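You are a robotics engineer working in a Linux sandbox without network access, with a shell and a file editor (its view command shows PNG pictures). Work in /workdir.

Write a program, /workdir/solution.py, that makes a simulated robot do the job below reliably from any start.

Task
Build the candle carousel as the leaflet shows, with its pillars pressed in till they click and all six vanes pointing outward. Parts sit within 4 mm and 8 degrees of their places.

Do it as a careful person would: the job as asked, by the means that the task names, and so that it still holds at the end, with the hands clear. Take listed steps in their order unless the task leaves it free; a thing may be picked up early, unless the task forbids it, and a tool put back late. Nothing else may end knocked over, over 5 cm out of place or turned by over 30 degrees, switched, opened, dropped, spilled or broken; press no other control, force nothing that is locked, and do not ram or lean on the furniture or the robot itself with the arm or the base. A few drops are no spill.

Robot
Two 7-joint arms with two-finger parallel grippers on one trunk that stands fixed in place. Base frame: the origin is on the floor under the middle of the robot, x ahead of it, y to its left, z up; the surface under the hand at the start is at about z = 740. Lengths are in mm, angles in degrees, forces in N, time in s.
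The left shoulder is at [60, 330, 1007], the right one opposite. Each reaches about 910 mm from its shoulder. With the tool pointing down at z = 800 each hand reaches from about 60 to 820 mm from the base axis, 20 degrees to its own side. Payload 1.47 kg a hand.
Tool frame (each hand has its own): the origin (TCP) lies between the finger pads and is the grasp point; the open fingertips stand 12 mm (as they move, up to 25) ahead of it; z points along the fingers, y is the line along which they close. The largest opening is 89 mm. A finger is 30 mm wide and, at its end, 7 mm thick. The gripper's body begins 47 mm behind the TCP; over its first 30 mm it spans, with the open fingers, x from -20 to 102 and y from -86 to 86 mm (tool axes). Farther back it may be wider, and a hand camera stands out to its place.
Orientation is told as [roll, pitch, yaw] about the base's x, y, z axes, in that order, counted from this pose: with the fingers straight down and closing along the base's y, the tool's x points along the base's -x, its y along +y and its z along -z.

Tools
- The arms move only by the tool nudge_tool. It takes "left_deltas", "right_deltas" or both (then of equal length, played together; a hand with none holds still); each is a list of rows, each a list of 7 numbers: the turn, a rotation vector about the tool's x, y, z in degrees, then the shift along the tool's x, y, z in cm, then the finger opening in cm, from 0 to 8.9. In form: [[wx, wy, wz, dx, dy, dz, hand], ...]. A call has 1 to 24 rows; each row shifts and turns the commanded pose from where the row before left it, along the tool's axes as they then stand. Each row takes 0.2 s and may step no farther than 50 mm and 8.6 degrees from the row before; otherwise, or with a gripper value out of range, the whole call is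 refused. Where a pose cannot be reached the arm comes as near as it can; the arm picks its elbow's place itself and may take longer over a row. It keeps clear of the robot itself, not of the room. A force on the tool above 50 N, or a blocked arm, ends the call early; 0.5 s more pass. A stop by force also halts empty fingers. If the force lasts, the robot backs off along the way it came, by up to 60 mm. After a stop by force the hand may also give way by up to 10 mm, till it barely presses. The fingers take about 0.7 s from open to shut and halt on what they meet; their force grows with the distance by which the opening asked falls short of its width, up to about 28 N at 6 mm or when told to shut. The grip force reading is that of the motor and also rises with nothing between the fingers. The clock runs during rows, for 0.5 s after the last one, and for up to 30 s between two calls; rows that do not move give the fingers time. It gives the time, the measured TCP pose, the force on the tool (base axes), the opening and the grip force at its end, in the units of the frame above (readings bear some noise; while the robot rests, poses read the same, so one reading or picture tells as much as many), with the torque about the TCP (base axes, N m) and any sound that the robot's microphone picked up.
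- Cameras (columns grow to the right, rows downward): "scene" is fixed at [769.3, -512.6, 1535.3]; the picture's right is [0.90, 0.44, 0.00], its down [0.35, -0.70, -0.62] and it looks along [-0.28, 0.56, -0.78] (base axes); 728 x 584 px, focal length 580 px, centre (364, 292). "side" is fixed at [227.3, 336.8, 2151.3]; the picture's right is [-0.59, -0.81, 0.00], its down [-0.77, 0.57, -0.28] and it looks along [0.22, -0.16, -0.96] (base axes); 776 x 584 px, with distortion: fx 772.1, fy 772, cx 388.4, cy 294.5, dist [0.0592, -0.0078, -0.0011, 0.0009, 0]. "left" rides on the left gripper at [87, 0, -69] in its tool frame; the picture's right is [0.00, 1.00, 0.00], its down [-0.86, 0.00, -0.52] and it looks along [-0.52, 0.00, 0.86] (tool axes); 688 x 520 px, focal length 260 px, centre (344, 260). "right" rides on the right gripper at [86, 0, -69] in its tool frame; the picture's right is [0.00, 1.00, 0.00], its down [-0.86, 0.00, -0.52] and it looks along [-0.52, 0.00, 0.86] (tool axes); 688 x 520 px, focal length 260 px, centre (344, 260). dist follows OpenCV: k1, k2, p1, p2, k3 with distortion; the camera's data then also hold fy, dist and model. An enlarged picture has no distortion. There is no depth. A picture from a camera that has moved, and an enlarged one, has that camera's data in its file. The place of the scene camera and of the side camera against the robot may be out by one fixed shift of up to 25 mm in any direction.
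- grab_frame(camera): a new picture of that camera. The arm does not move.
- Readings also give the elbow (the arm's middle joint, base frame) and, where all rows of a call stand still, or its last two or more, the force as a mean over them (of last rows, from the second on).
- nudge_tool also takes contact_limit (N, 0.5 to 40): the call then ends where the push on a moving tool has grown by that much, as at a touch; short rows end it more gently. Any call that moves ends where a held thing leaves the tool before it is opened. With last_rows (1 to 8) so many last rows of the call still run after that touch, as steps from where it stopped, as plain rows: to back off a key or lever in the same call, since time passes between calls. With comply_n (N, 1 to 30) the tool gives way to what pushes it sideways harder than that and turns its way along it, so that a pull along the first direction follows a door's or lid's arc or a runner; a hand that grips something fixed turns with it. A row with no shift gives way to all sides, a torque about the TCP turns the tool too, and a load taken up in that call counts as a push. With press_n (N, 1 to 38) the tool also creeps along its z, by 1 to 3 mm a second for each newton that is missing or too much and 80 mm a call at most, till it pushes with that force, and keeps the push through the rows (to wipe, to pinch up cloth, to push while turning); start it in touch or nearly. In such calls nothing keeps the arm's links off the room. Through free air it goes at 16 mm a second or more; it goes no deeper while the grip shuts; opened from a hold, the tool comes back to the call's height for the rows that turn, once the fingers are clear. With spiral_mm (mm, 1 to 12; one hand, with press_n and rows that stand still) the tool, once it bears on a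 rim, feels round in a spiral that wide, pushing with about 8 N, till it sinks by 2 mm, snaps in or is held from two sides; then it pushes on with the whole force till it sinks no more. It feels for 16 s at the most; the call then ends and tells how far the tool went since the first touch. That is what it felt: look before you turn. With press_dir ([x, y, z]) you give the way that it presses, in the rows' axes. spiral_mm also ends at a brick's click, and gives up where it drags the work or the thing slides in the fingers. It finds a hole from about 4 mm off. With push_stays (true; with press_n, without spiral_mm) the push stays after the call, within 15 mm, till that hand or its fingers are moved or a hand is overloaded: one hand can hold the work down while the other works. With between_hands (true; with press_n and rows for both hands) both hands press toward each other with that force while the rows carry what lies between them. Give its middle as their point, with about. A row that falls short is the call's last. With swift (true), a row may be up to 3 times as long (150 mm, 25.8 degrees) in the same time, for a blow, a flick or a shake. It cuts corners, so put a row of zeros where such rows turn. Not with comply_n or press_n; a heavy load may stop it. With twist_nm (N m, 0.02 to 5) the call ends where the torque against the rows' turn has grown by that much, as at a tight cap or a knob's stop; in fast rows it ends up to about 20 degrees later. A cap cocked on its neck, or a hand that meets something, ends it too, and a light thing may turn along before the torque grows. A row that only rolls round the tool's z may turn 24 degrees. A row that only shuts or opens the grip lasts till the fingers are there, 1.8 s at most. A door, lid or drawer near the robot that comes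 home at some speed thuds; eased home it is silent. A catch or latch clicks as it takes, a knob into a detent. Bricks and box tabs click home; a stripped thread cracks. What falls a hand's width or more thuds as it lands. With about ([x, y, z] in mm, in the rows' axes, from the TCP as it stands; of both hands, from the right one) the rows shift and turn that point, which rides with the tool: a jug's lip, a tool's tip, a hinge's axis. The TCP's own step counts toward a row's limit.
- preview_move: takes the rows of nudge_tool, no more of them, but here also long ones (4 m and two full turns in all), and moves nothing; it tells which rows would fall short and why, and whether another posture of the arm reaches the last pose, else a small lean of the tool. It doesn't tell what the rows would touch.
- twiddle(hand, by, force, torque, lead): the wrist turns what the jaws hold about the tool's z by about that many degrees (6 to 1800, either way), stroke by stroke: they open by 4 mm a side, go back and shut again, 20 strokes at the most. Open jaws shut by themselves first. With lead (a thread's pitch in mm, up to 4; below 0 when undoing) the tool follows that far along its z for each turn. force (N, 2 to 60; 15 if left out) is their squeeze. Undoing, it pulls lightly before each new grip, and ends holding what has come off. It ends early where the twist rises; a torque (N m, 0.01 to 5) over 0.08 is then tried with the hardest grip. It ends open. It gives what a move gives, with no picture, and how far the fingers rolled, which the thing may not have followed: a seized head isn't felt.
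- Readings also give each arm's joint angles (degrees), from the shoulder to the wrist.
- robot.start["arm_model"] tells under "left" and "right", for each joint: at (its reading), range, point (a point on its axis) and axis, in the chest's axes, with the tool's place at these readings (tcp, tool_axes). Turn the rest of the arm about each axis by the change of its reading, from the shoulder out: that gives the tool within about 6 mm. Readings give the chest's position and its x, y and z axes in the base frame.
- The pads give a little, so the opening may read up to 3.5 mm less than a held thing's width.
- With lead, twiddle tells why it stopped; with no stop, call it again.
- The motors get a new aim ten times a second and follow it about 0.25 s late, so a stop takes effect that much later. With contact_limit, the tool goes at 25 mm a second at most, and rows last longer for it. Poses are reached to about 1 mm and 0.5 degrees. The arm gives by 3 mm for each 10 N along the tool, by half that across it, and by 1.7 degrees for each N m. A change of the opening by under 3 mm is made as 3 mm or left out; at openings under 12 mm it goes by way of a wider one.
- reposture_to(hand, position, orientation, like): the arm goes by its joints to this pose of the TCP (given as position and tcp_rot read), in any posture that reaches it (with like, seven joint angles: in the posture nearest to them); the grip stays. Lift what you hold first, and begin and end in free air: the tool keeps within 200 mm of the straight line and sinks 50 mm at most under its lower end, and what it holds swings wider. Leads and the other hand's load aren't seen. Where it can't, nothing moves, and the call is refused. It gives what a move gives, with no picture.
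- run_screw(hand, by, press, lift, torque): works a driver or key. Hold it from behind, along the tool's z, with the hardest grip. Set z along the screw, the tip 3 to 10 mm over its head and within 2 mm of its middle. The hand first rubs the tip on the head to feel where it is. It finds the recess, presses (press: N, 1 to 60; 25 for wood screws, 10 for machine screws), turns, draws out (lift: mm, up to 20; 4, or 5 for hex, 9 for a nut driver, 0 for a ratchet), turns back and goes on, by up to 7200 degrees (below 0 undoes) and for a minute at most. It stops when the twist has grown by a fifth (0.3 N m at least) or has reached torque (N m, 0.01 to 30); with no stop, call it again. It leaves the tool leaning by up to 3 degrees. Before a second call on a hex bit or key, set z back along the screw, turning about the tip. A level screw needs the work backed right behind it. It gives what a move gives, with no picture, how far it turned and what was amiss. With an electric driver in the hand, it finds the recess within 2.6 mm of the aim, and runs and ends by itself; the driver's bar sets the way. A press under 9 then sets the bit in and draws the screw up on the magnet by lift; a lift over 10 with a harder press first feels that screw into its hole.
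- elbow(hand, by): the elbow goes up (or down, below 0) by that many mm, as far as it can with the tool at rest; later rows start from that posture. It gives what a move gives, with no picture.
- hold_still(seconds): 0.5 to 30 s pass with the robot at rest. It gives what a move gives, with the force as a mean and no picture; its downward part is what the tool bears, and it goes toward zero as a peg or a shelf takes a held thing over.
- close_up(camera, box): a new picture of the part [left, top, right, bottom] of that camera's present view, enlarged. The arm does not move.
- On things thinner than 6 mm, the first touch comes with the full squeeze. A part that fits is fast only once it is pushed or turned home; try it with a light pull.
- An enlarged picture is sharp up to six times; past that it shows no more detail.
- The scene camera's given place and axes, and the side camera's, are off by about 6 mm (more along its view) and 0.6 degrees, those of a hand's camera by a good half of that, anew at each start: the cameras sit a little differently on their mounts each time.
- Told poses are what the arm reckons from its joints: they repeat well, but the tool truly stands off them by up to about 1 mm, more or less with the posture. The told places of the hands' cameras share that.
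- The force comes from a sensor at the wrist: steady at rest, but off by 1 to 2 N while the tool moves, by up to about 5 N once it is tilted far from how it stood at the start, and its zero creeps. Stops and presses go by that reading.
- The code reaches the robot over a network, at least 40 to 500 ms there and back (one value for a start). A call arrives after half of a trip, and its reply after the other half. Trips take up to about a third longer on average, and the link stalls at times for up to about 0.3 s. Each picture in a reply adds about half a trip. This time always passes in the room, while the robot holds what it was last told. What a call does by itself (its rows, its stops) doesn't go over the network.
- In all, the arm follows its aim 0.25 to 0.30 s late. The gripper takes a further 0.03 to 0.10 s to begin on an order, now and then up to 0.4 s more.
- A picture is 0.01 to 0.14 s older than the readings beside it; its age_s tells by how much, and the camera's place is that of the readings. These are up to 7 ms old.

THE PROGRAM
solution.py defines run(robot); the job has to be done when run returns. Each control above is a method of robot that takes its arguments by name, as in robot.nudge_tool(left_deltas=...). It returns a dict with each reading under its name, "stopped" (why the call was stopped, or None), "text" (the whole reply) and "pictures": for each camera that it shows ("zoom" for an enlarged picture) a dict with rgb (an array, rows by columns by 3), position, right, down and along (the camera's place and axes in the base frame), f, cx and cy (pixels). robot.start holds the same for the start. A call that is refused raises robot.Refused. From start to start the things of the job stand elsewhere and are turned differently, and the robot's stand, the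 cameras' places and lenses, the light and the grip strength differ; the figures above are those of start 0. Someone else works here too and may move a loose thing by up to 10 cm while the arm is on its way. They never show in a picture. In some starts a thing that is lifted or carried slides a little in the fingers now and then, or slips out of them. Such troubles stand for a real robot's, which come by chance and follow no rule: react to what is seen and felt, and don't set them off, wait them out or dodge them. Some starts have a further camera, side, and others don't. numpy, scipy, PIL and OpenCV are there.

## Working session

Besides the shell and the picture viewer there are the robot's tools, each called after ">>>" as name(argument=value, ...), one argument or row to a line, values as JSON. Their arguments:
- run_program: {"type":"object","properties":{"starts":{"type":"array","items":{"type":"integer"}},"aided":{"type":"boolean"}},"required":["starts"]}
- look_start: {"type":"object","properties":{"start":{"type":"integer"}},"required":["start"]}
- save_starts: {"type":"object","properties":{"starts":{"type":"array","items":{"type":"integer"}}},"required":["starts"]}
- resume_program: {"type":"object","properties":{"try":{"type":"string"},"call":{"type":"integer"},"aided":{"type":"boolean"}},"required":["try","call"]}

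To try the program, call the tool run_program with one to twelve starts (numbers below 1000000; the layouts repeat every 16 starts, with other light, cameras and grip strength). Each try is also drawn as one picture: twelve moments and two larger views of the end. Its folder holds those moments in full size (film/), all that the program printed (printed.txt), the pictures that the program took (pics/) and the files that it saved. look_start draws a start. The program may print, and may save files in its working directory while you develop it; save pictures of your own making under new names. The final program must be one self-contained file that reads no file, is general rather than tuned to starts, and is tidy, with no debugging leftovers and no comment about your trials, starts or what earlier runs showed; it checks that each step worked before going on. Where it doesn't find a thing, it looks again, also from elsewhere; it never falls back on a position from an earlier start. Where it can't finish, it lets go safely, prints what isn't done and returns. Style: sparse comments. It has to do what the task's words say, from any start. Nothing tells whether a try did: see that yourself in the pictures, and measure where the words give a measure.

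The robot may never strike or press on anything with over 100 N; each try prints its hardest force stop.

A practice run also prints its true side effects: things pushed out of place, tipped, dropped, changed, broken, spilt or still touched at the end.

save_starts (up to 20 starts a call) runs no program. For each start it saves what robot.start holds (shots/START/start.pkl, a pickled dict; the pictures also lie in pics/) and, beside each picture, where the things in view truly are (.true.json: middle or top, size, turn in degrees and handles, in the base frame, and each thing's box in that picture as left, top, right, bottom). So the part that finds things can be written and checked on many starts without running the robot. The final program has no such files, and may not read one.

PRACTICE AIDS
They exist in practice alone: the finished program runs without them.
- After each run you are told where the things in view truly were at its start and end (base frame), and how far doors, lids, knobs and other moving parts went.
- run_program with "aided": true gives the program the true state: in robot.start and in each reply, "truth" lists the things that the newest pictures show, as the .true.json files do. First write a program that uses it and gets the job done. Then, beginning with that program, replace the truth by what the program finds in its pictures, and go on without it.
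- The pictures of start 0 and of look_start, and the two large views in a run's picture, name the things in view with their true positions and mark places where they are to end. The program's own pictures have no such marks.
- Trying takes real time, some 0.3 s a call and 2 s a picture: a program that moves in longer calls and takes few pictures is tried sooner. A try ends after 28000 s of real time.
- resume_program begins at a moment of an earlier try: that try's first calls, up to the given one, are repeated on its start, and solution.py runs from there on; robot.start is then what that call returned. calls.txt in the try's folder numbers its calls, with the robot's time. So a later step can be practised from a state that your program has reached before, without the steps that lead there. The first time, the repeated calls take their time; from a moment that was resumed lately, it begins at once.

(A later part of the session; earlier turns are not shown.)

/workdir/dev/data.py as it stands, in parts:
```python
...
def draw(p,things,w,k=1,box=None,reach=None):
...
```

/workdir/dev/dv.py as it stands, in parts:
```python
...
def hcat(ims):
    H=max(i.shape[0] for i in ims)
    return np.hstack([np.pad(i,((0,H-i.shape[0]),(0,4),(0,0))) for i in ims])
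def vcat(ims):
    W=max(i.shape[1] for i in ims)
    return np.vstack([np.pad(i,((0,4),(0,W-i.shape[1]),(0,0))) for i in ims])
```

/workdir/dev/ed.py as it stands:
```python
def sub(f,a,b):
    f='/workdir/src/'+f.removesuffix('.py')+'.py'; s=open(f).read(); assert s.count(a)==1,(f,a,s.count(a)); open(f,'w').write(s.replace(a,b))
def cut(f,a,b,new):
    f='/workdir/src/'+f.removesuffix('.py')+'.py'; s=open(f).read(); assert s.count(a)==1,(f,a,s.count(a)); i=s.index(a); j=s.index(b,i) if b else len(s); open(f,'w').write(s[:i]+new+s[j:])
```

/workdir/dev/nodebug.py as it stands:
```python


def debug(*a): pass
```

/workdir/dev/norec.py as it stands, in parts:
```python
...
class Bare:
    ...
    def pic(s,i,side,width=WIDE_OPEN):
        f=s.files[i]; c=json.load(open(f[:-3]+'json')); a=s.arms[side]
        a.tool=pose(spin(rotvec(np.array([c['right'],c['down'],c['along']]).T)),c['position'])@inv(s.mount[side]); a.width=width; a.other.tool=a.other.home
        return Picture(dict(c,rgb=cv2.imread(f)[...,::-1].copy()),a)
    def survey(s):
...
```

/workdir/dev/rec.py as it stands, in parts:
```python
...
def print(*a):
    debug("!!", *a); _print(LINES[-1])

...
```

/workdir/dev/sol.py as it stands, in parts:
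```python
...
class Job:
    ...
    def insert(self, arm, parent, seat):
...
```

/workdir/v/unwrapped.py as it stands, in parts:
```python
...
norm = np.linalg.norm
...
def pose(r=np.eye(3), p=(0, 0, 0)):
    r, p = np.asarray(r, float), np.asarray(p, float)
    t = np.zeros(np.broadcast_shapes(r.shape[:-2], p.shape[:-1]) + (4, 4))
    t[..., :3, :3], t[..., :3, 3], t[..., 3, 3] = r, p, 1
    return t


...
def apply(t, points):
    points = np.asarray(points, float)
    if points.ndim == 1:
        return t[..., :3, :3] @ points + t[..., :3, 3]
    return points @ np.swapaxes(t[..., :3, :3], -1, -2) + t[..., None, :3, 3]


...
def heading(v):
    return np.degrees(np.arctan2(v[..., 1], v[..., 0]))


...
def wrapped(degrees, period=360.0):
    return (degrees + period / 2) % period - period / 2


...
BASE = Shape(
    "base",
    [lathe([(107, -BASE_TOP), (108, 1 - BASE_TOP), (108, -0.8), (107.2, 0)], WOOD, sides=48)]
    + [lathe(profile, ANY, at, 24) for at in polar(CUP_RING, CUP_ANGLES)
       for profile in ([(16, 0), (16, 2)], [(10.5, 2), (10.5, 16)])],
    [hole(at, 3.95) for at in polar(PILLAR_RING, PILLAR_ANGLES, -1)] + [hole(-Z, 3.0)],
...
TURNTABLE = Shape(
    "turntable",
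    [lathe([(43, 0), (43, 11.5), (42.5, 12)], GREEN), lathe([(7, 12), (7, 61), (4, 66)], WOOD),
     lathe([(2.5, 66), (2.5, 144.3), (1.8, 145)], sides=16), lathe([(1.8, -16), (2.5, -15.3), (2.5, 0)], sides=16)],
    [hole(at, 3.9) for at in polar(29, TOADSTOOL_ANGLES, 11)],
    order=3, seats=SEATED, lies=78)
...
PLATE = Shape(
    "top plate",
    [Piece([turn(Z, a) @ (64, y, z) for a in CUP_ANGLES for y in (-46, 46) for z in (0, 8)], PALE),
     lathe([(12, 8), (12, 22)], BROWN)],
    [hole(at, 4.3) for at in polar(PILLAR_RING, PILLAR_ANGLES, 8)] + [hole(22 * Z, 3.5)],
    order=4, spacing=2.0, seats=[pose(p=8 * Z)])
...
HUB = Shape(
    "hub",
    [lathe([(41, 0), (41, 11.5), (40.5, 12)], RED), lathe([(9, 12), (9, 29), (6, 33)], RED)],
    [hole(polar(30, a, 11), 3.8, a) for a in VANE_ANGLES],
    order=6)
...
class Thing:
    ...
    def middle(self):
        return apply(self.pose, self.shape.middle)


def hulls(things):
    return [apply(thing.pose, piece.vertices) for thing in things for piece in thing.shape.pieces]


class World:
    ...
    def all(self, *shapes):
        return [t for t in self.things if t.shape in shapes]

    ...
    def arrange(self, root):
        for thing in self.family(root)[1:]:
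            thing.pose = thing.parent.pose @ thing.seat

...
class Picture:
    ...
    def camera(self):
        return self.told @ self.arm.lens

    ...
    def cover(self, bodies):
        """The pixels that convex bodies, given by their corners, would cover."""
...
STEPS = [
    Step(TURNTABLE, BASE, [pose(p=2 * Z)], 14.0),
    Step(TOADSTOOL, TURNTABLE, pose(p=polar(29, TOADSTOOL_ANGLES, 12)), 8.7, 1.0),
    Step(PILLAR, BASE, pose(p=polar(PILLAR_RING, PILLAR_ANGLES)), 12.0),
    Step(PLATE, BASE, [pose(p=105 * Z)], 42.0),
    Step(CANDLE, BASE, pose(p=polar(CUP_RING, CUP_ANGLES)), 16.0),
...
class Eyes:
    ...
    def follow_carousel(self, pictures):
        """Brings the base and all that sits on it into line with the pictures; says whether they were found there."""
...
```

View /workdir/v/a.png

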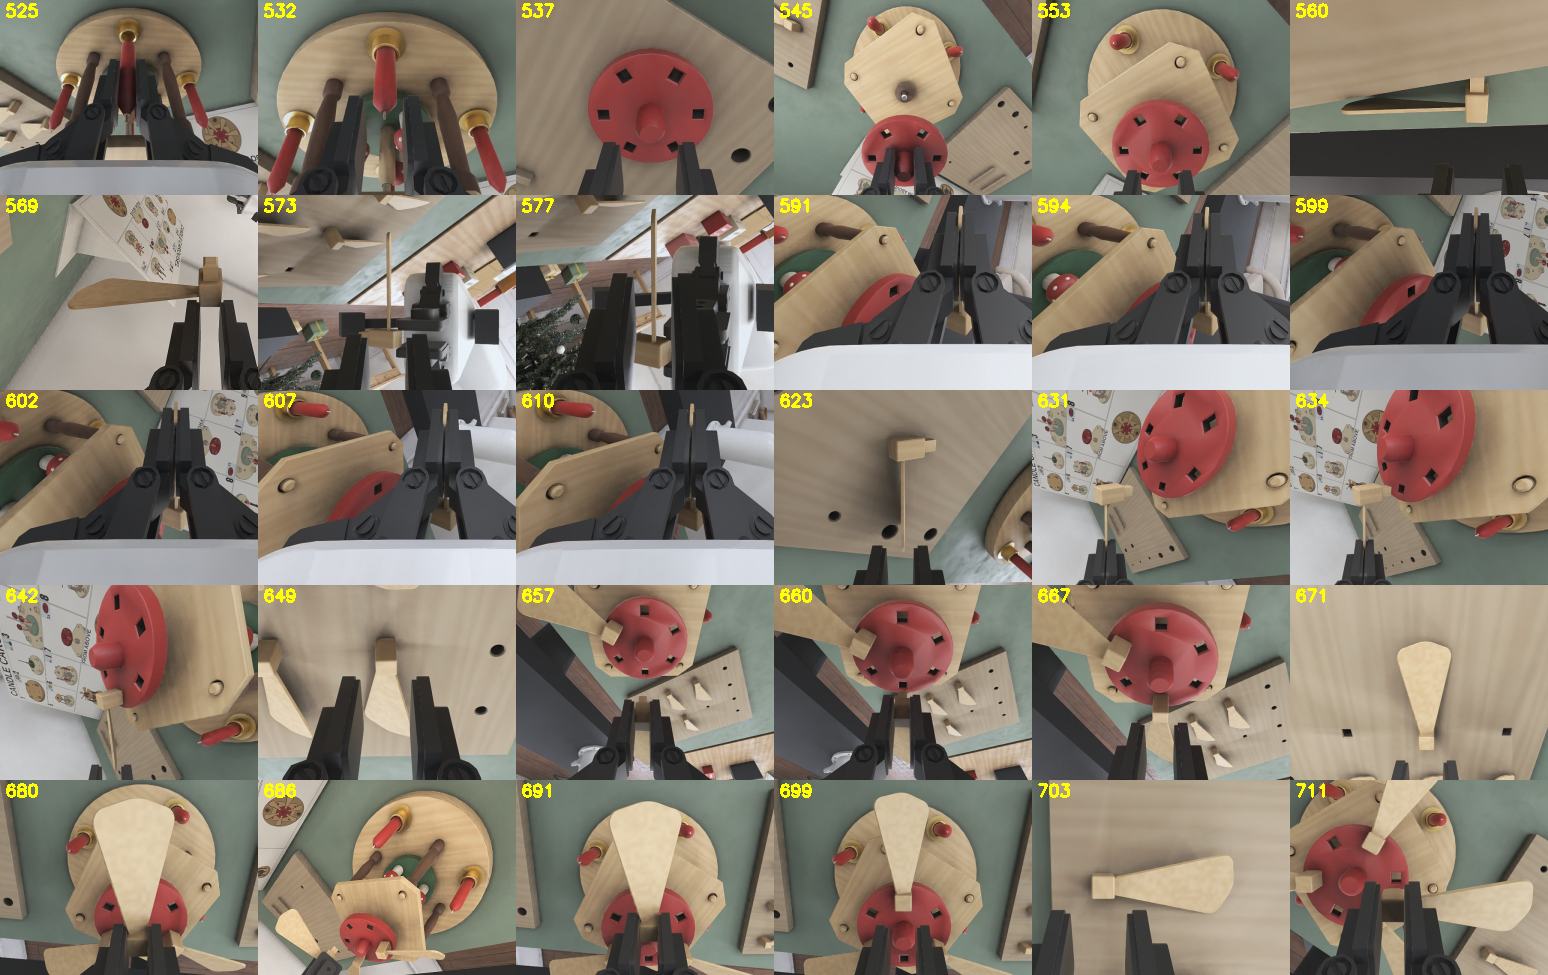

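```bash
cd /workdir && cat src/70_fit.py
```

```text
# ---------------------------------------------------------------- fitting shapes to the edges in pictures

def outline(thing, picture, others, most=260):
    """The visible edge points of a thing: their rows in its shape, and which of them lie on its silhouette."""
    shape = thing.shape
    view = unit(apply(inv(thing.pose), picture.camera[:3, 3]) - shape.edges[:, 0])
    one, two = np.sum(shape.edges[:, 2] * view, 1), np.sum(shape.edges[:, 3] * view, 1)
    rim = one * two < 0
    rows = np.flatnonzero((rim | shape.crease & (np.minimum(one, two) > 0.12)) & (np.abs(np.sum(shape.edges[:, 1] * view, 1)) < 0.95))
    rows = np.r_[thinned(rows[~shape.mouth[rows]], most), rows[shape.mouth[rows]]]
    rows = rows[picture.sees(apply(thing.pose, shape.edges[rows, 0] + np.outer(shape.mouth[rows], Z)), [thing] + others)]
    return rows, rim[rows]


class Matches:
    """For each outline point, the likeliest edge across it within about `reach` mm."""
    STEPS = np.arange(-12, 13)

    def __init__(self, thing, picture, rows, rim, reach):
        edges, r, eye = thing.shape.edges[rows], thing.pose[:3, :3], picture.camera[:3, 3]
        self.picture, self.rim, self.mouth, self.local = picture, rim, thing.shape.mouth[rows], edges[:, 0]
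        self.points, tangent = apply(thing.pose, edges[:, 0]), edges[:, 1] @ r.T
        self.normals = unit(np.cross(tangent, self.points - eye))
        outward = np.where(self.mouth[:, None], np.cross(edges[:, 1], Z), edges[:, 2] + edges[:, 3]) @ r.T
        self.normals *= np.sign(np.sum(self.normals * outward, 1) + 1e-9)[:, None]
        uv = picture.project(self.points)
        along = unit(picture.project(self.points + 0.1 * tangent) - uv)
        self.across = along[:, ::-1] * (1, -1)
        scale = np.sum((picture.project(self.points + 0.1 * self.normals) - uv) * self.across, 1) * 10
        self.across *= np.sign(scale)[:, None]
        self.pixel = 1 / np.abs(scale)
        width = np.maximum(reach / self.pixel, 1.3)
        step = np.maximum(width / 5, 0.6)
        line = uv[:, None] + self.across[:, None] * (self.STEPS * step[:, None])[..., None]
        level = int(np.clip(np.log2(np.median(step)) + 0.5, 0, 3))
        values = np.mean([sample(picture.blurred(level), line + along[:, None] * s * 2 ** level) for s in (-1.2, 0, 1.2)], 0)
        slope = norm(values[:, 2:] - values[:, :-2], axis=2) / (values[:, 1:-1].mean(2) + 25) / (2 * step[:, None]) * 2 ** level
        middle = slope[:, 1:-1]
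        worth = np.where((middle >= slope[:, :-2]) & (middle > slope[:, 2:]), middle ** 2 / (middle ** 2 + 0.045 ** 2), 0)
        inward = line[:, 2:-2] - self.across[:, None] * 2.5 * 1.5 ** level
        worth *= np.where(rim[:, None], 0.25 + 0.75 * picture.likeness(thing.shape.edge_colours[rows][:, None], inward), 0.6)
        grey = values.max(2)
        worth *= np.where(self.mouth[:, None], 1.7 * np.clip(2.5 - 2.5 * grey[:, :-4] / (grey[:, 4:] + 1), 0, 1), 1)
        nearness = np.exp(-0.5 * (self.STEPS[2:-2] * (step / width)[:, None]) ** 2)
        i, k = np.arange(len(rows)), (worth * nearness).argmax(1)
        low, top, high = slope[i, k], slope[i, k + 1], slope[i, k + 2]
        shift = (self.STEPS[k + 2] + np.clip(0.5 * (low - high) / np.minimum(low - 2 * top + high, -1e-9), -1, 1)) * step
        self.uv, self.error, self.worth = uv + self.across * shift[:, None], shift * self.pixel, worth[i, k]
        self.weight = self.worth / (1 + (shift / (0.6 * width)) ** 2) ** 2 * np.where(self.mouth, 2, 1)

    def hits(self):
        close = np.exp(-0.5 * (self.error / np.hypot(0.45, 0.9 * self.pixel)) ** 2)
        return (np.minimum(self.worth / 0.5, 1) * close)[self.rim | self.mouth]


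def fit(things, pictures, world, shift, tilt, reach=2.0, frame=None, guess=0):
    """Moves the things as one to suit the pictures and returns the share of their outline that was found.

    `shift` and `tilt` are the expected errors along and about the axes of `frame`; `guess` is the start in these units.
    """
    frame = pose(p=things[0].middle) if frame is None else frame
    spread = np.r_[np.broadcast_to(shift, 3), np.radians(np.broadcast_to(tilt, 3))]
    starts, x = [inv(frame) @ thing.pose for thing in things], guess * spread

    def move():
        for thing, start in zip(things, starts):
            thing.pose = frame @ pose(spin(np.degrees(x[3:])), x[:3]) @ start

    move()
    for i in range(int(np.log(reach / 0.35) / 0.33) + 4):
        near = max(reach * 0.72 ** i, 0.35)
        if i % 2 == 0:
            seen = [(t, p, *outline(t, p, [o for o in world.things if o is not t])) for t in things for p in pictures]
        found = [Matches(*entry, near) for entry in seen if len(entry[2]) > 5]
        # The seventh unknown lets all outlines seem a little too wide or too narrow.
        normal, pull = np.diag(np.r_[spread, 0.25] ** -2), np.r_[-x / spread ** 2, 0]
        for m in found:
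            rates = np.c_[m.normals @ frame[:3, :3], np.cross(m.points - apply(frame, x[:3]), m.normals) @ frame[:3, :3], m.rim]
            weight = m.weight * 30 / max(len(rates), 80) / (0.15 ** 2 + (0.5 * m.pixel) ** 2 + (0.15 * near) ** 2)
            normal += (rates.T * weight) @ rates
            pull += (rates.T * weight) @ m.error
        x += np.linalg.solve(normal, pull)[:6]
        move()
    hits = [m.hits() for m in found]
    return sum(h.sum() for h in hits) / max(sum(map(len, hits)), 25)


def refit(things, pictures, world, shift, tilt, frame=None, good=0.7, tries=8):
    """Like fit, but while the outline is not found well it starts anew, allowing for errors three times as wide."""
    frame = pose(p=things[0].middle) if frame is None else frame
    starts, rng = [thing.pose for thing in things], np.random.default_rng(2)
    best = fit(things, pictures, world, shift, tilt, 2.0, frame), [thing.pose for thing in things]
    wide = np.r_[np.broadcast_to(shift, 3), np.broadcast_to(tilt, 3)] * 3
    for i in range(tries):
        if best[0] < good:
            for thing, start in zip(things, starts):
                thing.pose = start
            guess = rng.normal(size=6) * 0.8 * (i > 0)
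            quality = fit(things, pictures, world, wide[:3], wide[3:], 4.0, frame, guess) - 0.1
            if quality > best[0]:
                best = quality, [thing.pose for thing in things]
    for thing, at in zip(things, best[1]):
        thing.pose = at
    return best[0]


def turn_over(thing, pictures, world):
    """Turns a thing over if that suits the pictures better, as a vane or a rod looks much the same both ways up."""
    start, qualities = thing.pose, []
    for at in (start, start @ thing.shape.turned_over):
        thing.pose = at
        qualities.append(max(fit([thing], pictures, world, 1.5, 2.0) for _ in range(3)))
    better = qualities[1] > qualities[0] + 0.03
    if not better:
        thing.pose = start
    return better


def register(picture, anchors, world):
    """Corrects the place from which a picture was taken by things whose poses are known."""
    poses = [thing.pose for thing in anchors]
    if fit(anchors, [picture], world, 0.8, 0.3, 3.0, picture.camera) > 0.4:
        picture.told = poses[0] @ inv(anchors[0].pose) @ picture.told
    for thing, at in zip(anchors, poses):
        thing.pose = at


def align_holes(thing, pictures, world, shift=0.0):
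    """Turns a thing about its own axis, and shifts it in its plane, till its holes lie on black spots."""
    shape, steps = thing.shape, np.arange(-shift, shift + 0.1, 1.5)
    holes = np.array([at for at in shape.holes if all(norm((at - t.seat[:3, 3])[:2]) > 2 for t in world.things if t.parent is thing)])
    if not len(holes):
        return
    half = 180 / shape.order if len(holes) == len(shape.holes) else 180
    moves = grid(steps, steps, [0], np.arange(-half, half, 1.0))
    poses, dark = thing.pose @ upright(moves[:, :3], moves[:, 3]), 0
    for picture in pictures:
        grey, blur = np.log(picture.blurred(0).max(2) + 4), 1.2 * picture.f / norm(thing.middle - picture.camera[:3, 3])
        before = hulls(t for t in world.things if t.middle[2] > thing.middle[2] + 10 and t.parent is not thing)
        face = np.median(sample(grey, picture.project(apply(poses[::7], holes))))
        spots = ramp(face - grey, 0.35, 0.9) * (1 - (picture.cover(before) | picture.fingers))
        uv = picture.project(apply(poses, holes)).reshape(len(steps) ** 2, -1, 2)
        dark = dark + sample(cv2.GaussianBlur(np.float32(spots), (0, 0), blur), uv).reshape(len(poses), -1).sum(1)
    if dark.max() > 0.4:
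        thing.pose = poses[np.argmax(dark * (1 - 0.2 * np.abs(moves[:, 3]) / 180))]


def align_rotor(rotor, pictures, world):
    """Turns a rotor till its holes and its load cover the parts of its face that are black or of the load's colours."""
    disc, family, angles = rotor.shape.pieces[0], world.family(rotor), np.arange(-180, 180, 2.0)
    marks = [apply(rotor.pose, at + polar(4.3, np.arange(0, 360, 45.0))) for at in rotor.shape.holes] + hulls(family[1:])
    before = [t for t in world.things if t not in family and t.middle[2] > apply(rotor.pose, disc.high)[2] and t.shape is not TURNTABLE]
    turns, scores = rotor.pose @ upright(np.zeros(3), angles) @ inv(rotor.pose), np.zeros(len(angles))
    for picture in pictures:
        hidden = picture.cover(hulls(before) + hulls([rotor])[1:]) | picture.fingers
        face = picture.cover([apply(rotor.pose, disc.vertices[disc.vertices[:, 2] > 6])]) > hidden
        if face.any():
            maps, grey = np.float32(picture.colour_maps()[:, face]), np.log(picture.blurred(0).max(2)[face] + 4)
            load = maps[[piece.colour for thing in family[1:] for piece in thing.shape.pieces]].max(0, initial=0)
            signs = np.maximum(load - maps[disc.colour], 2 * ramp(np.median(grey) - grey, 0.35, 0.9) - 1)
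            scores += [signs @ picture.cover([apply(t, points) for points in marks])[face] for t in turns]
    rotor.pose = turns[np.argmax(scores - 0.35 * np.ptp(scores) * np.minimum(np.abs(angles) / 30, 1))] @ rotor.pose


def fit_rotor(rotor, pictures, world):
    """Fits a rotor, which its load may have tipped to any side as far as its bearing allows."""
    height, play = (12, 2.5) if rotor.shape is HUB else (-5, 1.0)
    start, found = rotor.pose, []
    for lean in [np.zeros(3), *polar(2.5 / play, VANE_ANGLES)]:
        if not any(quality > 0.6 for quality, _ in found):
            rotor.pose = start
            quality = fit([rotor], pictures, world, (0.6, 0.6, 0.4), (play, play, 2), 2.5, start @ pose(p=height * Z), np.r_[0, 0, 0, lean])
            found.append((quality - 0.04 * bool(found), rotor.pose))
    quality, rotor.pose = max(found, key=lambda entry: entry[0])
    debug("rotor", rotor.shape.name, quality, (inv(start) @ rotor.pose)[:3, 3], rotvec((inv(start) @ rotor.pose)[:3, :3]), len(found))


def calibrate(base, pictures):
    """Finds how the hand cameras truly sit, and with them the base's place, from views of the base."""
    arms = list({picture.arm: None for picture in pictures})
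    for reach in (3.0, 1.0):
        found = []
        for picture in pictures:
            copy, others = Thing(BASE, base.pose), World()
            align_holes(copy, [picture], others, 18 * (reach > 1))
            if fit([copy], [picture], others, (reach, reach, 6), (0.7, 0.7, 2), reach) > 0.45:
                if found:
                    quarters = np.round(angle_about(Z, first, copy.pose[:3, 0]) / 90)
                    copy.pose = copy.pose @ upright(np.zeros(3), -90 * quarters)
                else:
                    first = copy.pose[:3, 0]
                found.append(Matches(copy, picture, *outline(copy, picture, []), 0.4))

        def lens(x, arm):
            own = x[4 + 6 * arms.index(arm):][:6]
            return pose(spin(own[3:]), own[:3])

        def errors(x):
            rows = [(x[2:3] - TABLE_Z - BASE_TOP) / 2, x[4:] / np.tile([4, 4, 4, 0.4, 0.4, 0.4], len(arms))]
            for m in found:
                uv = m.picture.project(apply(upright(x[:3], x[3]), m.local), m.picture.told @ lens(x, m.picture.arm))
                rows.append(np.sum((uv - m.uv) * m.across, 1) * m.pixel * np.sqrt(m.weight) * (np.abs(m.local[:, 2] + 1) < 1.5) * 2)
            return np.concatenate(rows)

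        if any(sum(m.picture.arm is arm for m in found) < 3 for arm in arms):
            raise Setback("too few good views of the base")
        x = least_squares(errors, np.r_[base.pose[:3, 3], heading(first), np.zeros(6 * len(arms))], loss="soft_l1").x
        base.pose = upright(x[:3], x[3])
        for arm in arms:
            arm.lens = lens(x, arm)
```

```bash
cd /workdir && sed -n 1,100p src/60_picture.py; cat dev/rec.py
```

```text
# ---------------------------------------------------------------- pictures

class Picture:
    def __init__(self, shot, arm):
        self.arm, self.tool = arm, arm.tool
        self.rgb, self.f, self.centre = np.asarray(shot["rgb"]), shot["f"], np.array([shot["cx"], shot["cy"]]) - 0.5
        self.told = pose(spin(rotvec(np.array([shot["right"], shot["down"], shot["along"]]).T)), shot["position"])
        self.size = np.array(self.rgb.shape[1::-1])
        self.gripper = [Piece(apply(hand.tool, grid(*box) * (1, side, 1))) for hand in (arm, arm.other) if apart(hand.tool, arm.tool)[0] < 250
                        for box in gripper_boxes(hand.width + 0.5)[:9] for side in (1, -1)]

    @property
    def fingers(self):
        return self.cover(piece.vertices for piece in self.gripper)

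    @property
    def camera(self):
        return self.told @ self.arm.lens

    def project(self, points, camera=None):
        camera = self.camera if camera is None else camera
        local = (points - camera[:3, 3]) @ camera[:3, :3]
        return local[..., :2] * (self.f / np.maximum(local[..., 2:], 1.0)) + self.centre

    def ground(self, height):
        """For each pixel, where its ray meets the level plane."""
        rays = np.insert((grid(*map(np.arange, self.size)) - self.centre) / self.f, 2, 1, axis=1) @ self.camera[:3, :3].T
        points = self.camera[:2, 3] + rays[:, :2] * (height - self.camera[2, 3]) / np.minimum(rays[:, 2:], -1e-6)
        return np.swapaxes(points.reshape(*self.size, 2), 0, 1)

    @lru_cache(20)
    def blurred(self, level):
        return cv2.GaussianBlur(self.rgb.astype(np.float32), (0, 0), 0.8 * 2 ** level)

    def tones(self, level=0):
        """The logarithms of red over green, of blue over green and of green."""
        r, g, b = np.moveaxis(np.log(self.blurred(level) + 4), 2, 0)
        return np.stack([r - g, b - g, g], 2)

    @lru_cache(10)
    def colour_maps(self):
        """How much each pixel looks like each of the colours, judged against the table's."""
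        r, b, light = np.moveaxis(self.tones() - np.float32(self.arm.tint), 2, 0)
        hue, lit = np.degrees(np.arctan2(-b, r)), ramp(light, -1.3, -1.0)
        rgb = self.blurred(0)
        glaring = ramp(rgb[..., 0], 248, 253) * ramp(rgb[..., 1] - rgb[..., 2], 15, 30)
        wood = np.maximum(ramp(r, 0.07, 0.13) * ramp(r, 0.6, 0.5) * ramp(hue, 6, 12) * lit, glaring)
        red = ramp(r, 0.42, 0.6) * ramp(hue, 14, 8)
        green = ramp(-r - b, 0.08, 0.17) * ramp(r, 0, -0.05)
        brown = ramp(r, 0.22, 0.28) * ramp(r, 0.58, 0.48) * ramp(hue, 20, 14) * ramp(light, 0.02, -0.13)
        white = ramp(r + 0.05 * glaring, 0.06, 0.11) * ramp(r, 0.5, 0.36) * ramp(hue, 20, 12) * lit
        paper = ramp(r + b, 0.05, 0.1) * (1 - wood) * ramp(light, -0.15, 0.05)
        table = ramp(np.hypot(r, b), 0.085, 0.05) * lit * (1 - glaring)
        return np.float16([red, green, brown, wood, wood, white, paper, table, np.ones_like(r)])

    def likeness(self, colours, uv):
        uv = np.rint(uv).clip(0, self.size - 1).astype(int)
        return np.float32(self.colour_maps()[colours, uv[..., 1], uv[..., 0]])

    def cover(self, bodies):
        """The pixels that convex bodies, given by their corners, would cover."""
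        mask = np.zeros(self.rgb.shape[:2], np.uint8)
        for points in bodies:
            ahead = (points - self.camera[:3, 3]) @ self.camera[:3, 2] > 5
            if ahead.sum() > 2:
                paint(mask, self.project(points[ahead]), 1)
        return mask

    def sees(self, points, things):
        """Which points lie in the picture with neither the gripper nor one of the things before them."""
        eye, uv = self.camera[:3, 3], self.project(points)
        seen = np.all((uv > 3) & (uv < self.size - 4), 1) & ((points - eye) @ self.camera[:3, 2] > 20)
        points = points + 0.4 * unit(eye - points)
        for piece in self.gripper:
            seen[seen] = ~piece.hides(eye, points[seen])
        for thing in things:
            near = seen & (norm(np.cross(unit(points - eye), thing.middle - eye), axis=1) < thing.shape.radius)
            if near.any():
                back = inv(thing.pose)
                local_eye, local = apply(back, eye), apply(back, points[near])
                seen[near] = ~np.any([piece.hides(local_eye, local) for piece in thing.shape.pieces], 0)
        return seen


def ramp(value, zero, one):
    return np.clip((value - zero) / (one - zero), 0, 1)


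def sample(image, uv):
    return cv2.remap(image, np.float32(uv[..., 0]), np.float32(uv[..., 1]), cv2.INTER_LINEAR, borderMode=cv2.BORDER_REPLICATE)


def table_tones(picture):
    """The tones of the table: the greenest large patch in front of the robot."""
    points = grid(np.arange(430, 850, 6), np.arange(-450, 450, 6), [TABLE_Z])
    tones = sample(picture.tones(1), picture.project(points[picture.sees(points, [])])[None])[0]
    tones = tones[tones[:, 2] > np.median(tones[:, 2]) - 0.6]
    found = np.median(tones[tones[:, 0] <= np.percentile(tones[:, 0], 25)], 0)


import pickle, time, traceback
np.set_printoptions(suppress=True, precision=1, linewidth=200)
SHOTS, LINES, JOB, LOG = [], [], [], []
_init = Picture.__init__
def _rec(self, shot, arm):
    _init(self, shot, arm)
    self.n = len(SHOTS)
    SHOTS.append(dict(shot={k: v for k, v in shot.items() if k != "rgb"}, side=arm.side, tool=arm.tool, width=arm.width, tag="", other=(arm.other.tool, arm.other.width), before=state(), lens=arm.lens, tint=arm.tint))
Picture.__init__ = _rec
def state():
    if not JOB: return None
    th = JOB[0].world.things
    return [(t.shape.name, t.pose, th.index(t.parent) if t.parent in th else None, t.seat, t.hand and t.hand.side) for t in th]
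def debug(*a):
    clock = next((e[2]["clock"] for e in LOG[::-1] if "clock" in e[2]), 0)
    LINES.append("%6.1f c%d p%d " % (clock, len(LOG), len(SHOTS) - 1) + " ".join("%.2f" % x if isinstance(x, (float, np.floating)) else str(x) for x in a))
    if SHOTS and a[0] in ("pick", "held", "check", "take", "carousel", "turntable", "hub") or SHOTS and "after" not in SHOTS[-1]: SHOTS[-1]["after"] = state()
_print = print
def print(*a):
    debug("!!", *a); _print(LINES[-1])

class Log:
    def __init__(s, robot):
        s.r, s.start, s.Refused = robot, robot.start, robot.Refused
    def __getattr__(s, n):
        f = getattr(s.r, n)
        def g(**kw):
            r = f(**kw)
            LOG.append((n, kw, {k: v for k, v in r.items() if k not in ("pictures", "truth") and (k != "text" or n == "preview_move")}, r.get("truth") if r.get("pictures") else None))
            if r.get("heard"): debug("heard", r["heard"])
            if r.get("stopped") and "as was asked" not in r["stopped"]: debug("STOP", r["stopped"][:90])
            return r
        return g
_jinit = Job.__init__
def _job(self, robot):
    _jinit(self, robot); JOB.append(self)
Job.__init__ = _job
_note = Job.note
def _n(self, trouble):
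    if not isinstance(trouble, Setback): print("EXC", traceback.format_exc()[-900:])
    _note(self, trouble)
Job.note = _n
main = run
def run(robot):
    try: main(Log(robot))
    except Exception: _print(traceback.format_exc()[-1200:])
    finally:
        _print("cpu %.0f pics %d mem %d" % (time.process_time(), len(SHOTS), __import__("resource").getrusage(0).ru_maxrss // 1024))
        open("debug.txt", "w").write("\n".join(LINES) + "\n")
        w = JOB[0].world
        pickle.dump(dict(shots=SHOTS, log=LOG, end=state(), bounds=(w.low, w.high), lens={a.side: a.lens for a in JOB[0].arms}, start={k: v for k, v in robot.start.items() if k != "pictures"}), open("rec.pkl", "wb"))
```

```bash
cd /workdir && export OPENBLAS_NUM_THREADS=1 && cat src/*.py dev/nodebug.py > dev/sol.py && cat runs/033_start55/pics/594_zoom.json | head -c 900; echo; ls runs/033_start55/pics | head -20; cat dev/norec.py | head -40
```

```text
{"position": [598.2, 66.8, 1005.6], "right": [-0.4061, -0.3115, 0.8591], "down": [-0.5749, 0.8178, 0.0248], "along": [-0.7103, -0.4838, -0.5113], "f": 524.0, "cx": 482.2, "cy": -4.6, "age_s": 0.021}
000_left.json
000_left.png
000_right.json
000_right.png
000_scene.json
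000_scene.png
000_side.json
000_side.png
005_left.json
005_left.png
012_right.json
012_right.png
022_zoom.json
022_zoom.png
027_zoom.json
027_zoom.png
032_zoom.json
032_zoom.png
037_zoom.json
037_zoom.png
"""Pictures of a run without recorder: b=Bare('024_start52'); b.pic(756,'right')"""
from rv import *
import json
class Bare:
    def __init__(s,name):
        s.d='/workdir/runs/'+name; st=pickle.load(open('/workdir/shots/%d/start.pkl'%(int(name.split('start')[1])%16),'rb'))
        class Rb: Refused=KeyError; start=st
        s.job=Job(Rb); s.w=s.job.world; s.arms={a.side:a for a in s.job.arms}
        s.files={int(f.split('/')[-1].split('_')[0]):f for f in glob.glob(s.d+'/pics/*.png') if not f.split('/')[-1].startswith('000')}
        s.mount={}
        for k,a in s.arms.items():
            c=st['pictures'][k]; s.mount[k]=inv(a.tool)@pose(np.array([c['right'],c['down'],c['along']]).T,c['position'])
    def pic(s,i,side,width=WIDE_OPEN):
        f=s.files[i]; c=json.load(open(f[:-3]+'json')); a=s.arms[side]
        a.tool=pose(spin(rotvec(np.array([c['right'],c['down'],c['along']]).T)),c['position'])@inv(s.mount[side]); a.width=width; a.other.tool=a.other.home
        return Picture(dict(c,rgb=cv2.imread(f)[...,::-1].copy()),a)
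    def survey(s):
        ids=sorted(s.files); w=s.w; wide=[s.pic(ids[0],'left'),s.pic(ids[1],'right')]
        for p in wide: p.arm.tint=table_tones(p)
        w.low,w.high=Plan(wide,w.table).bounds(); plan=Plan(wide,w.table+BOARD_TOP)
        for sh in (BASE,BOARD,BOARD): w.things.append(plan.place(sh,w))
        close=[s.pic(i,'left') for i in ids[2:7]]+[s.pic(i,'right') for i in ids[10:15]]
        calibrate(w.all(BASE)[0],close)
        ev=[s.pic(i,'left') for i in ids[7:10]]+[s.pic(i,'right') for i in ids[15:18]]+wide
        for t in w.all(BOARD): fit([t],ev,w,(10,10,.1),(.01,.01,4),10)
```

```bash
cd /workdir/dev && export OPENBLAS_NUM_THREADS=1 && cat > t34.py <<'E'
from norec import *
b=Bare('033_start55'); b.survey(); w=b.w; base=w.all(BASE)[0]; e=b.job.eyes; e.base=base; e.height=base.pose[2,3]
print(base.pose[:3,3],heading(base.pose[:3,0]))
for st in STEPS[:-1]:
    for seat in st.seats:
        t=Thing(st.shape,np.eye(4)); t.parent=w.all(st.parent)[0]; t.seat=seat; w.things.append(t)
w.arrange(base); hub=w.all(HUB)[0]
def share(rotor,picture):
    disc,family=rotor.shape.pieces[0],w.family(rotor)
    before = [t for t in w.things if t not in family and t.middle[2] > apply(rotor.pose, disc.high)[2] and t.shape is not TURNTABLE]
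    hidden = picture.cover(hulls(before) + hulls([rotor])[1:]) | picture.fingers
    whole=picture.cover([apply(rotor.pose, disc.vertices[disc.vertices[:, 2] > 6])]); face=whole>hidden
    return face.sum()/whole.sum(), face.sum()/(picture.f/norm(rotor.middle-picture.camera[:3,3]))**2
e.follow_carousel([b.pic(553,'left',22.5)]); h0=hub.seat; b0=base.pose; print('hub',heading(hub.pose[:3,0]))
ims=[]
for i in (591,594,599,602,607,610,631,634):
    hub.seat=h0; base.pose=b0; p=b.pic(i,'left',2.0); ok=e.follow_carousel([p]); print(i,ok,wrapped(heading(hub.seat[:3,0])-heading(h0[:3,0])),share(hub,p))
    ims.append(cv2.resize(draw(p,[hub,w.all(PLATE)[0]],w,1,None),None,fx=.55,fy=.55))
cv2.imwrite('/workdir/v/a.png',vcat([hcat(ims[i:i+4]) for i in range(0,len(ims),4)]))
E
python3 t34.py
```

```text
[443.6   96.33 760.38] -23.480574522658852
hub -173.9996050322437
591 True -0.56268375834685 (np.float64(0.05248607874886458), np.float64(370.3011640391556))
594 True -180.0 (np.float64(0.0), np.float64(0.0))
599 True -0.5045827642310883 (np.float64(0.0457153173393244), np.float64(314.93984219311517))
602 True -180.0 (np.float64(0.0), np.float64(0.0))
607 True 0.8446676808986524 (np.float64(0.040277434757553306), np.float64(277.79064781616034))
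610 True -180.0 (np.float64(0.0), np.float64(0.0))
631 True -0.20024296267308728 (np.float64(0.9066388961208018), np.float64(7332.0052534525))
634 True -0.1770046237897418 (np.float64(0.885349135602377), np.float64(5507.900094539501))
```

```bash
cd /workdir && export OPENBLAS_NUM_THREADS=1 && python3 - <<'E'
import sys; sys.path.insert(0,'dev')
from ed import *
sub('70_fit','''    rotor.pose = turns[np.argmax(scores - 0.35 * np.ptp(scores) * np.minimum(np.abs(angles) / 30, 1))] @ rotor.pose
''','''    doubt = (0.35 * np.ptp(scores) + 20) * np.minimum(np.abs(angles) / 30, 1)
    rotor.pose = turns[np.argmax(scores - doubt)] @ rotor.pose
''')
E
cat src/*.py dev/nodebug.py > dev/sol.py && cd dev && python3 t34.py; grep -n "argmax\|argmin" ../src/*.py | cut -c1-170
```

```text
[443.6   96.33 760.38] -23.480574522658852
hub -173.9996050322437
591 True -0.56268375834685 (np.float64(0.05248607874886458), np.float64(370.3011640391556))
594 True 0.0 (np.float64(0.0), np.float64(0.0))
599 True -0.5045827642310883 (np.float64(0.0457153173393244), np.float64(314.93984219311517))
602 True 0.0 (np.float64(0.0), np.float64(0.0))
607 True 0.8446676808986524 (np.float64(0.040277434757553306), np.float64(277.79064781616034))
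610 True 0.0 (np.float64(0.0), np.float64(0.0))
631 True -0.20024296267308728 (np.float64(0.9066388961208018), np.float64(7332.0052534525))
634 True -0.1770046237897418 (np.float64(0.885349135602377), np.float64(5507.900094539501))
../src/30_kin.py:94:        return [a[np.arange(len(tools)), strain.argmin(-1)] for a in (strain, q, elbow, wrist)]
../src/50_arm.py:89:        return shifts.reshape(-1, 3)[cost.argmin()]
../src/50_arm.py:164:            n = max(2, close.argmax()) if close.any() else 24
../src/70_fit.py:47:        i, k = np.arange(len(rows)), (worth * nearness).argmax(1)
../src/70_fit.py:147:        thing.pose = poses[np.argmax(dark * (1 - 0.2 * np.abs(moves[:, 3]) / 180))]
../src/70_fit.py:165:    rotor.pose = turns[np.argmax(scores - doubt)] @ rotor.pose
../src/75_search.py:47:                at = self.points.reshape(-1, 3)[score.argmax()]
../src/75_search.py:172:            tried.append(self.refine(poses[left.argmax()]))
../src/75_search.py:173:            left &= norm(probes - probes[left.argmax()], axis=2).max(1) > 0.35 * shape.radius
../src/80_grasps.py:157:        best = self.values.reshape(rows, -1, period).argmin(1) * period + np.arange(period)
../src/80_grasps.py:166:                columns = self.values[rows].argmin(1)
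../src/80_grasps.py:173:            found += [Grasp(self.arm, grasps.tools[rows[i], values[i].argmin()], grasps.widths[rows[i]], total[i])
../src/80_grasps.py:268:    return Route(cost.min(), seat=options[cost.argmin()])
../src/80_grasps.py:280:        options.append((cost.min(), arm, tools[some[cost.argmin()]]))
../src/80_grasps.py:337:    return Slide(cost.min(), arm, tools[cost.argmin()], opening, ways[way[cost.argmin()], -1])
../src/90_job.py:23:        return offsets[np.argmax(chances)]
../src/90_job.py:66:        arm.travel(hovers[fine.argmax() if fine.any() else -1])
```

```bash
cd /workdir && cat src/75_search.py
```

```text
# ---------------------------------------------------------------- searching pictures for things

class Plan:
    """The pictures' colours as seen from above, laid on a level plane."""
    STEP = 4

    def __init__(self, pictures, height):
        xs, ys = np.arange(100, 1400, self.STEP), np.arange(-900, 950, self.STEP)
        self.points = grid(xs, ys, [height]).reshape(len(xs), len(ys), 3)
        total, weight = 0, 1e-9
        for picture in pictures:
            uv, depth = picture.project(self.points), (self.points - picture.camera[:3, 3]) @ picture.camera[:3, 2]
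            clear = np.float32(1 - picture.fingers)
            share = np.all((uv > 0) & (uv < picture.size - 1), 2) * (depth > 50) * sample(clear, uv) * picture.f / norm(self.points - picture.camera[:3, 3], axis=2)
            total = total + share * picture.likeness(np.array([TABLE, WOOD, PAPER])[:, None, None], uv)
            weight = weight + share
        self.table, self.wood, self.paper = np.float32(total / weight)

    def bounds(self):
        patches = cv2.morphologyEx(np.uint8(self.table > 0.4), cv2.MORPH_OPEN, np.ones((7, 7)))
        _, labels, boxes, _ = cv2.connectedComponentsWithStats(patches)
        green = self.points[(labels > 0) & (boxes[labels, 4] > 1200)][:, :2]
        if not len(green):
            raise Setback("the table was not seen")
        return np.percentile(green, 0.2, axis=0), np.percentile(green, 99.8, axis=0)

    def place(self, shape, world):
        """The base, a board or the leaflet, where its outline best parts its colour from the table's."""
        cells = grid(*[np.arange(-64, 65) * self.STEP] * 2, [shape.middle[2] - 8]).reshape(129, 129, 3)
        free = np.all((self.points[..., :2] > world.low + 80) & (self.points[..., :2] < world.high - 100), 2)
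        for thing in world.all(BASE, BOARD) if shape is not LEAFLET else ():
            free &= norm((self.points - thing.middle)[..., :2], axis=2) > 215
        best = Thing(shape, None)
        for yaw in [0] if shape is BASE else np.arange(-45.0, 45, 3):
            local = cells @ turn(Z, yaw)
            out, edge = shape.pieces[0].outside(local), True
            if shape is LEAFLET:
                out, edge = np.maximum(-local[..., 0], np.abs(local[..., 1]) - 215), local[..., 0] < 25
            masks = edge & (out < 0), edge & (out < 0) & (out > -7), edge & (out > 3) & (out < 20)
            inside, rim, ring = (np.float32(mask / mask.sum()) for mask in masks)
            own = self.paper if shape is LEAFLET else self.wood
            score = cv2.filter2D(own, -1, inside * (shape is not BOARD) + 0.3 * rim - 0.5 * ring)
            score = free * (score + cv2.filter2D(self.table, -1, ring - 0.5 * rim - 2 * inside))
            if score.max() > best.quality:
                at = self.points.reshape(-1, 3)[score.argmax()]
                best.pose, best.quality = upright((*at[:2], world.table + BASE_TOP * (shape is BASE)), yaw), score.max()
        return best


class Search:
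    """Weighs poses of a shape by how much unexplained colour of the right kind they cover."""

    def __init__(self, shape, pictures, world):
        self.shape, self.pictures, self.world = shape, pictures, world
        self.relief, self.rng = world.relief(), np.random.default_rng(1)
        self.evidence = [self.weigh(picture) for picture in pictures]
        for thing in world.things:
            if thing.shape not in (BASE, BOARD, LEAFLET):
                self.explain(thing)

    @staticmethod
    def paler(picture, slab, plain):
        """How much paler each pixel is than the plain wood of the slab round it."""
        light = picture.tones() @ np.float32([0, -2, 1])
        size = 2 * int(80 * picture.f / norm(slab.middle - picture.camera[:3, 3])) + 1
        for _ in range(3):
            mean = cv2.blur(light * plain, (size, size)) / (cv2.blur(np.float32(plain), (size, size)) + 1e-6)
            plain = plain & (light < mean + 0.09)
        return np.where(light > mean - 0.15, 2 * ramp(light - mean, 0.06, 0.2) - 1, -0.3)

    def weigh(self, picture):
        maps, world = 2 * np.float32(picture.colour_maps()) - 1, self.world
        maps[WOOD] *= 0.3
        for slab in world.all(BASE, BOARD):
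            area = cv2.dilate(picture.cover(hulls([slab])[:1]), np.ones((3, 3))) > 0
            if area.any():
                maps[WHITE][area] -= max(np.median(maps[WHITE][area]) + 0.3, 0)
            if PALE in self.shape.colours:
                paler = self.paler(picture, slab, area & (maps[WOOD] > 0))
                # The shadows of what stands on the base make the rest of it seem pale.
                maps[PALE][area] = np.minimum(maps[PALE], paler)[area] * (0.3 if world.family(slab)[1:] else 1)
        ground = picture.ground(world.table)
        maps[BROWN:] *= np.all((ground > world.low + 4) & (ground < world.high - 4), 2)
        maps = np.maximum(maps, maps[np.unique(self.shape.colours)].max(0) - 1)
        maps *= 1 - (picture.fingers | picture.cover(hulls(world.all(LEAFLET))))
        maps[:, [0, -1]] = maps[:, :, [0, -1]] = 0
        return maps

    def explain(self, thing):
        for picture, maps in zip(self.pictures, self.evidence):
            covered = cv2.dilate(picture.cover(hulls([thing])), np.ones((5, 5))) > 0
            maps[:, covered] = -0.15

    def read(self, i, colours, points):
        uv = np.rint(self.pictures[i].project(points)).clip(0, self.pictures[i].size - 1).astype(int)
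        return self.evidence[i][colours, uv[..., 1], uv[..., 0]]

    def score(self, poses, count):
        """The area in square mm that speaks for each pose, less what speaks against it."""
        if len(poses) * count > 400000:
            return np.concatenate([self.score(half, count) for half in np.array_split(poses, 2)])
        skin, colours = self.shape.skin[:count], self.shape.colours[:count]
        points, total = apply(poses, skin[:, 0]), 0
        shown = points[..., 2] > self.relief(points) - 1
        for i, picture in enumerate(self.pictures):
            facing = unit(apply(inv(poses), picture.camera[:3, 3]) - self.shape.middle) @ skin[:, 1].T
            total = total + np.sum(np.maximum(facing, 0) * shown * self.read(i, colours, points), 1)
        return total * self.shape.area / len(skin) / len(self.pictures)

    def guesses(self, centre, radius):
        shape, world, step = self.shape, self.world, max(3.5, self.shape.radius / 12)
        cells = grid(*(np.arange(max(c - radius, a - 10), min(c + radius, b + 10), step) for c, a, b in zip(centre, world.low, world.high)), [0])
        floor, poses = self.relief(cells), [np.zeros((0, 4, 4))]
        for rest in shape.rests:
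            keys = cells + np.outer(floor + apply(rest, shape.key)[2], Z)
            spread = np.ptp(shape.pieces[0].vertices[:, 1]) * 0.3 * (shape is not VANE)
            around = keys + polar(spread, CUP_ANGLES)[:, None]
            votes = np.mean([self.read(i, shape.pieces[0].colour, around).clip(0, 1).mean(0) ** 0.3 for i in range(len(self.pictures))], 0) * 2 - 1
            best = np.argsort(-votes)[:min(2500, np.sum(votes > -0.3))]
            period = 360 if abs(rest[2, 2]) < 0.99 or shape.order == 1 else 360 / shape.order if shape is PLATE else 1
            for yaw in np.arange(-period / 2, period / 2, 12.0):
                r = turn(Z, yaw) @ rest[:3, :3]
                poses.append(pose(r, keys[best] - r @ shape.key))
        poses = np.concatenate(poses)
        for count, keep in ((24, 12000), (100, 2500)):
            poses = poses[np.argsort(-self.score(poses, count))[:keep]] if len(poses) > keep else poses
        return poses

    def polish(self, at, shift, tilt, rounds):
        """Climbs to the best pose nearby by random steps."""
        best = at[None]
        for size in 0.72 ** np.arange(rounds):
            tries = best[self.rng.integers(len(best), size=20 * rounds)]
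            steps, centres = self.rng.normal(size=(2, len(tries), 3)) * size, apply(tries, self.shape.middle)
            moves = pose(spin(steps[0] * tilt), centres + steps[1] * shift) @ pose(p=-centres)
            tries = np.concatenate([best, moves @ tries])
            best = tries[np.argsort(-self.score(tries, 260))[:5]]
        return best[0]

    def refine(self, at):
        """The thing as it would rest there, unless a pose free of the surface suits the pictures clearly better."""
        shape, step, found = self.shape, max(3.0, self.shape.radius / 15), []
        stages = (np.array([0.06, 0.06, 1]), 0.07, 0.9), (np.ones(3), 0, 0.75), (np.full(3, 2.5), -0.03, 0)
        for free, bonus, enough in stages:
            thing, shift = Thing(shape, at), step * np.array([1, 1, max(free[0], 0.15)])
            tilt = 9 * free * min(1, 50 / shape.radius)
            thing.pose = self.polish(at, shift * (1, 1, min(free[0], 1.5)), tilt, 6 if free[0] <= 1 else 10)
            if shape is not PLATE:
                align_holes(thing, self.pictures, self.world, 3.0)
            thing.quality = fit([thing], self.pictures, self.world, shift, 7 * free, step) + bonus
            corners = apply(thing.pose, shape.sparse)
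            # Only a part that stands upright can reach down into a hole.
            if thing.pose[2, 2] < 0.9:
                thing.quality -= 0.05 * max(self.relief(corners).min() - corners[:, 2].min() - 3, 0) + (not shape.may_lie(thing.pose))
            found.append(thing)
            if max(t.quality for t in found) > enough:
                break
        return max(found, key=lambda t: t.quality)

    def identify(self, poses, most):
        """The best thing that comes of a cluster of guesses, taken in order; `most` is a score that counts as full."""
        shape, tried = self.shape, []
        probes = apply(poses, shape.middle + shape.radius * 0.7 * np.array([Z, -Z, X] if shape.order == 1 else [Z, -Z]))
        left = np.ones(len(poses), bool)

        def merit(thing):
            return thing.quality + 0.3 * self.score(thing.pose[None], 400)[0] / most + 0.15 * (thing.pose[2, 2] > -0.7)

        while left.any() and len(tried) < (7 if shape.order == 1 else 4) and not any(t.quality > 0.88 and t.pose[2, 2] > -0.5 for t in tried):
            tried.append(self.refine(poses[left.argmax()]))
            left &= norm(probes - probes[left.argmax()], axis=2).max(1) > 0.35 * shape.radius
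        best = max(tried, key=merit)
        if best.pose[2, 2] < 0.98 and shape.may_lie(best.pose @ shape.turned_over):
            best = max(best, self.refine(best.pose @ shape.turned_over), key=merit)
        return best

    def find(self, count, centre, radius, least):
        poses, found, misses = self.guesses(centre, radius), [], 0
        while len(found) < count and len(poses) and misses < 4:
            scores = self.score(poses, 200)
            poses, scores = poses[np.argsort(-scores)], np.sort(scores)[::-1]
            if scores[0] < 0.025 * self.shape.area:
                break
            middles = apply(poses, self.shape.middle)
            near = norm(middles - middles[0], axis=1) < max(14, 0.45 * self.shape.radius)
            keys, likely = apply(poses, self.shape.key), scores > 0.45 * scores[0]
            standing = np.flatnonzero(likely & (poses[:, 2, 2] > 0.99) & (norm(keys - keys[0], axis=1) < 14))
            # Where a part in shadow shows little colour, its edges decide.
            most = max(scores[0], 0.15 * self.shape.area)
            best = self.identify(poses[np.r_[0, standing[:1], np.flatnonzero(near & likely)]], most)
            if best.quality > least and self.score(best.pose[None], 400)[0] > scores[0] - 0.5 * most:
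                found.append(best)
                self.world.things.append(best)
                self.explain(best)
            else:
                misses += 1
            poses = poses[~near]
        return found
```

```bash
cd /workdir && export OPENBLAS_NUM_THREADS=1 && python3 dev/final.py /workdir/solution.py && cp solution.py keep/final_034.py && cp -r src src_034 && diff keep/final_033.py solution.py
df -h /workdir | tail -1
```

```text
2374 lines, longest 120 over 140: 0
1116c1116,1117
<     rotor.pose = turns[np.argmax(scores - 0.35 * np.ptp(scores) * np.minimum(np.abs(angles) / 30, 1))] @ rotor.pose
---
>     doubt = (0.35 * np.ptp(scores) + 20) * np.minimum(np.abs(angles) / 30, 1)
>     rotor.pose = turns[np.argmax(scores - doubt)] @ rotor.pose
/dev/vda        252G  2.5G   79G   4% /
```

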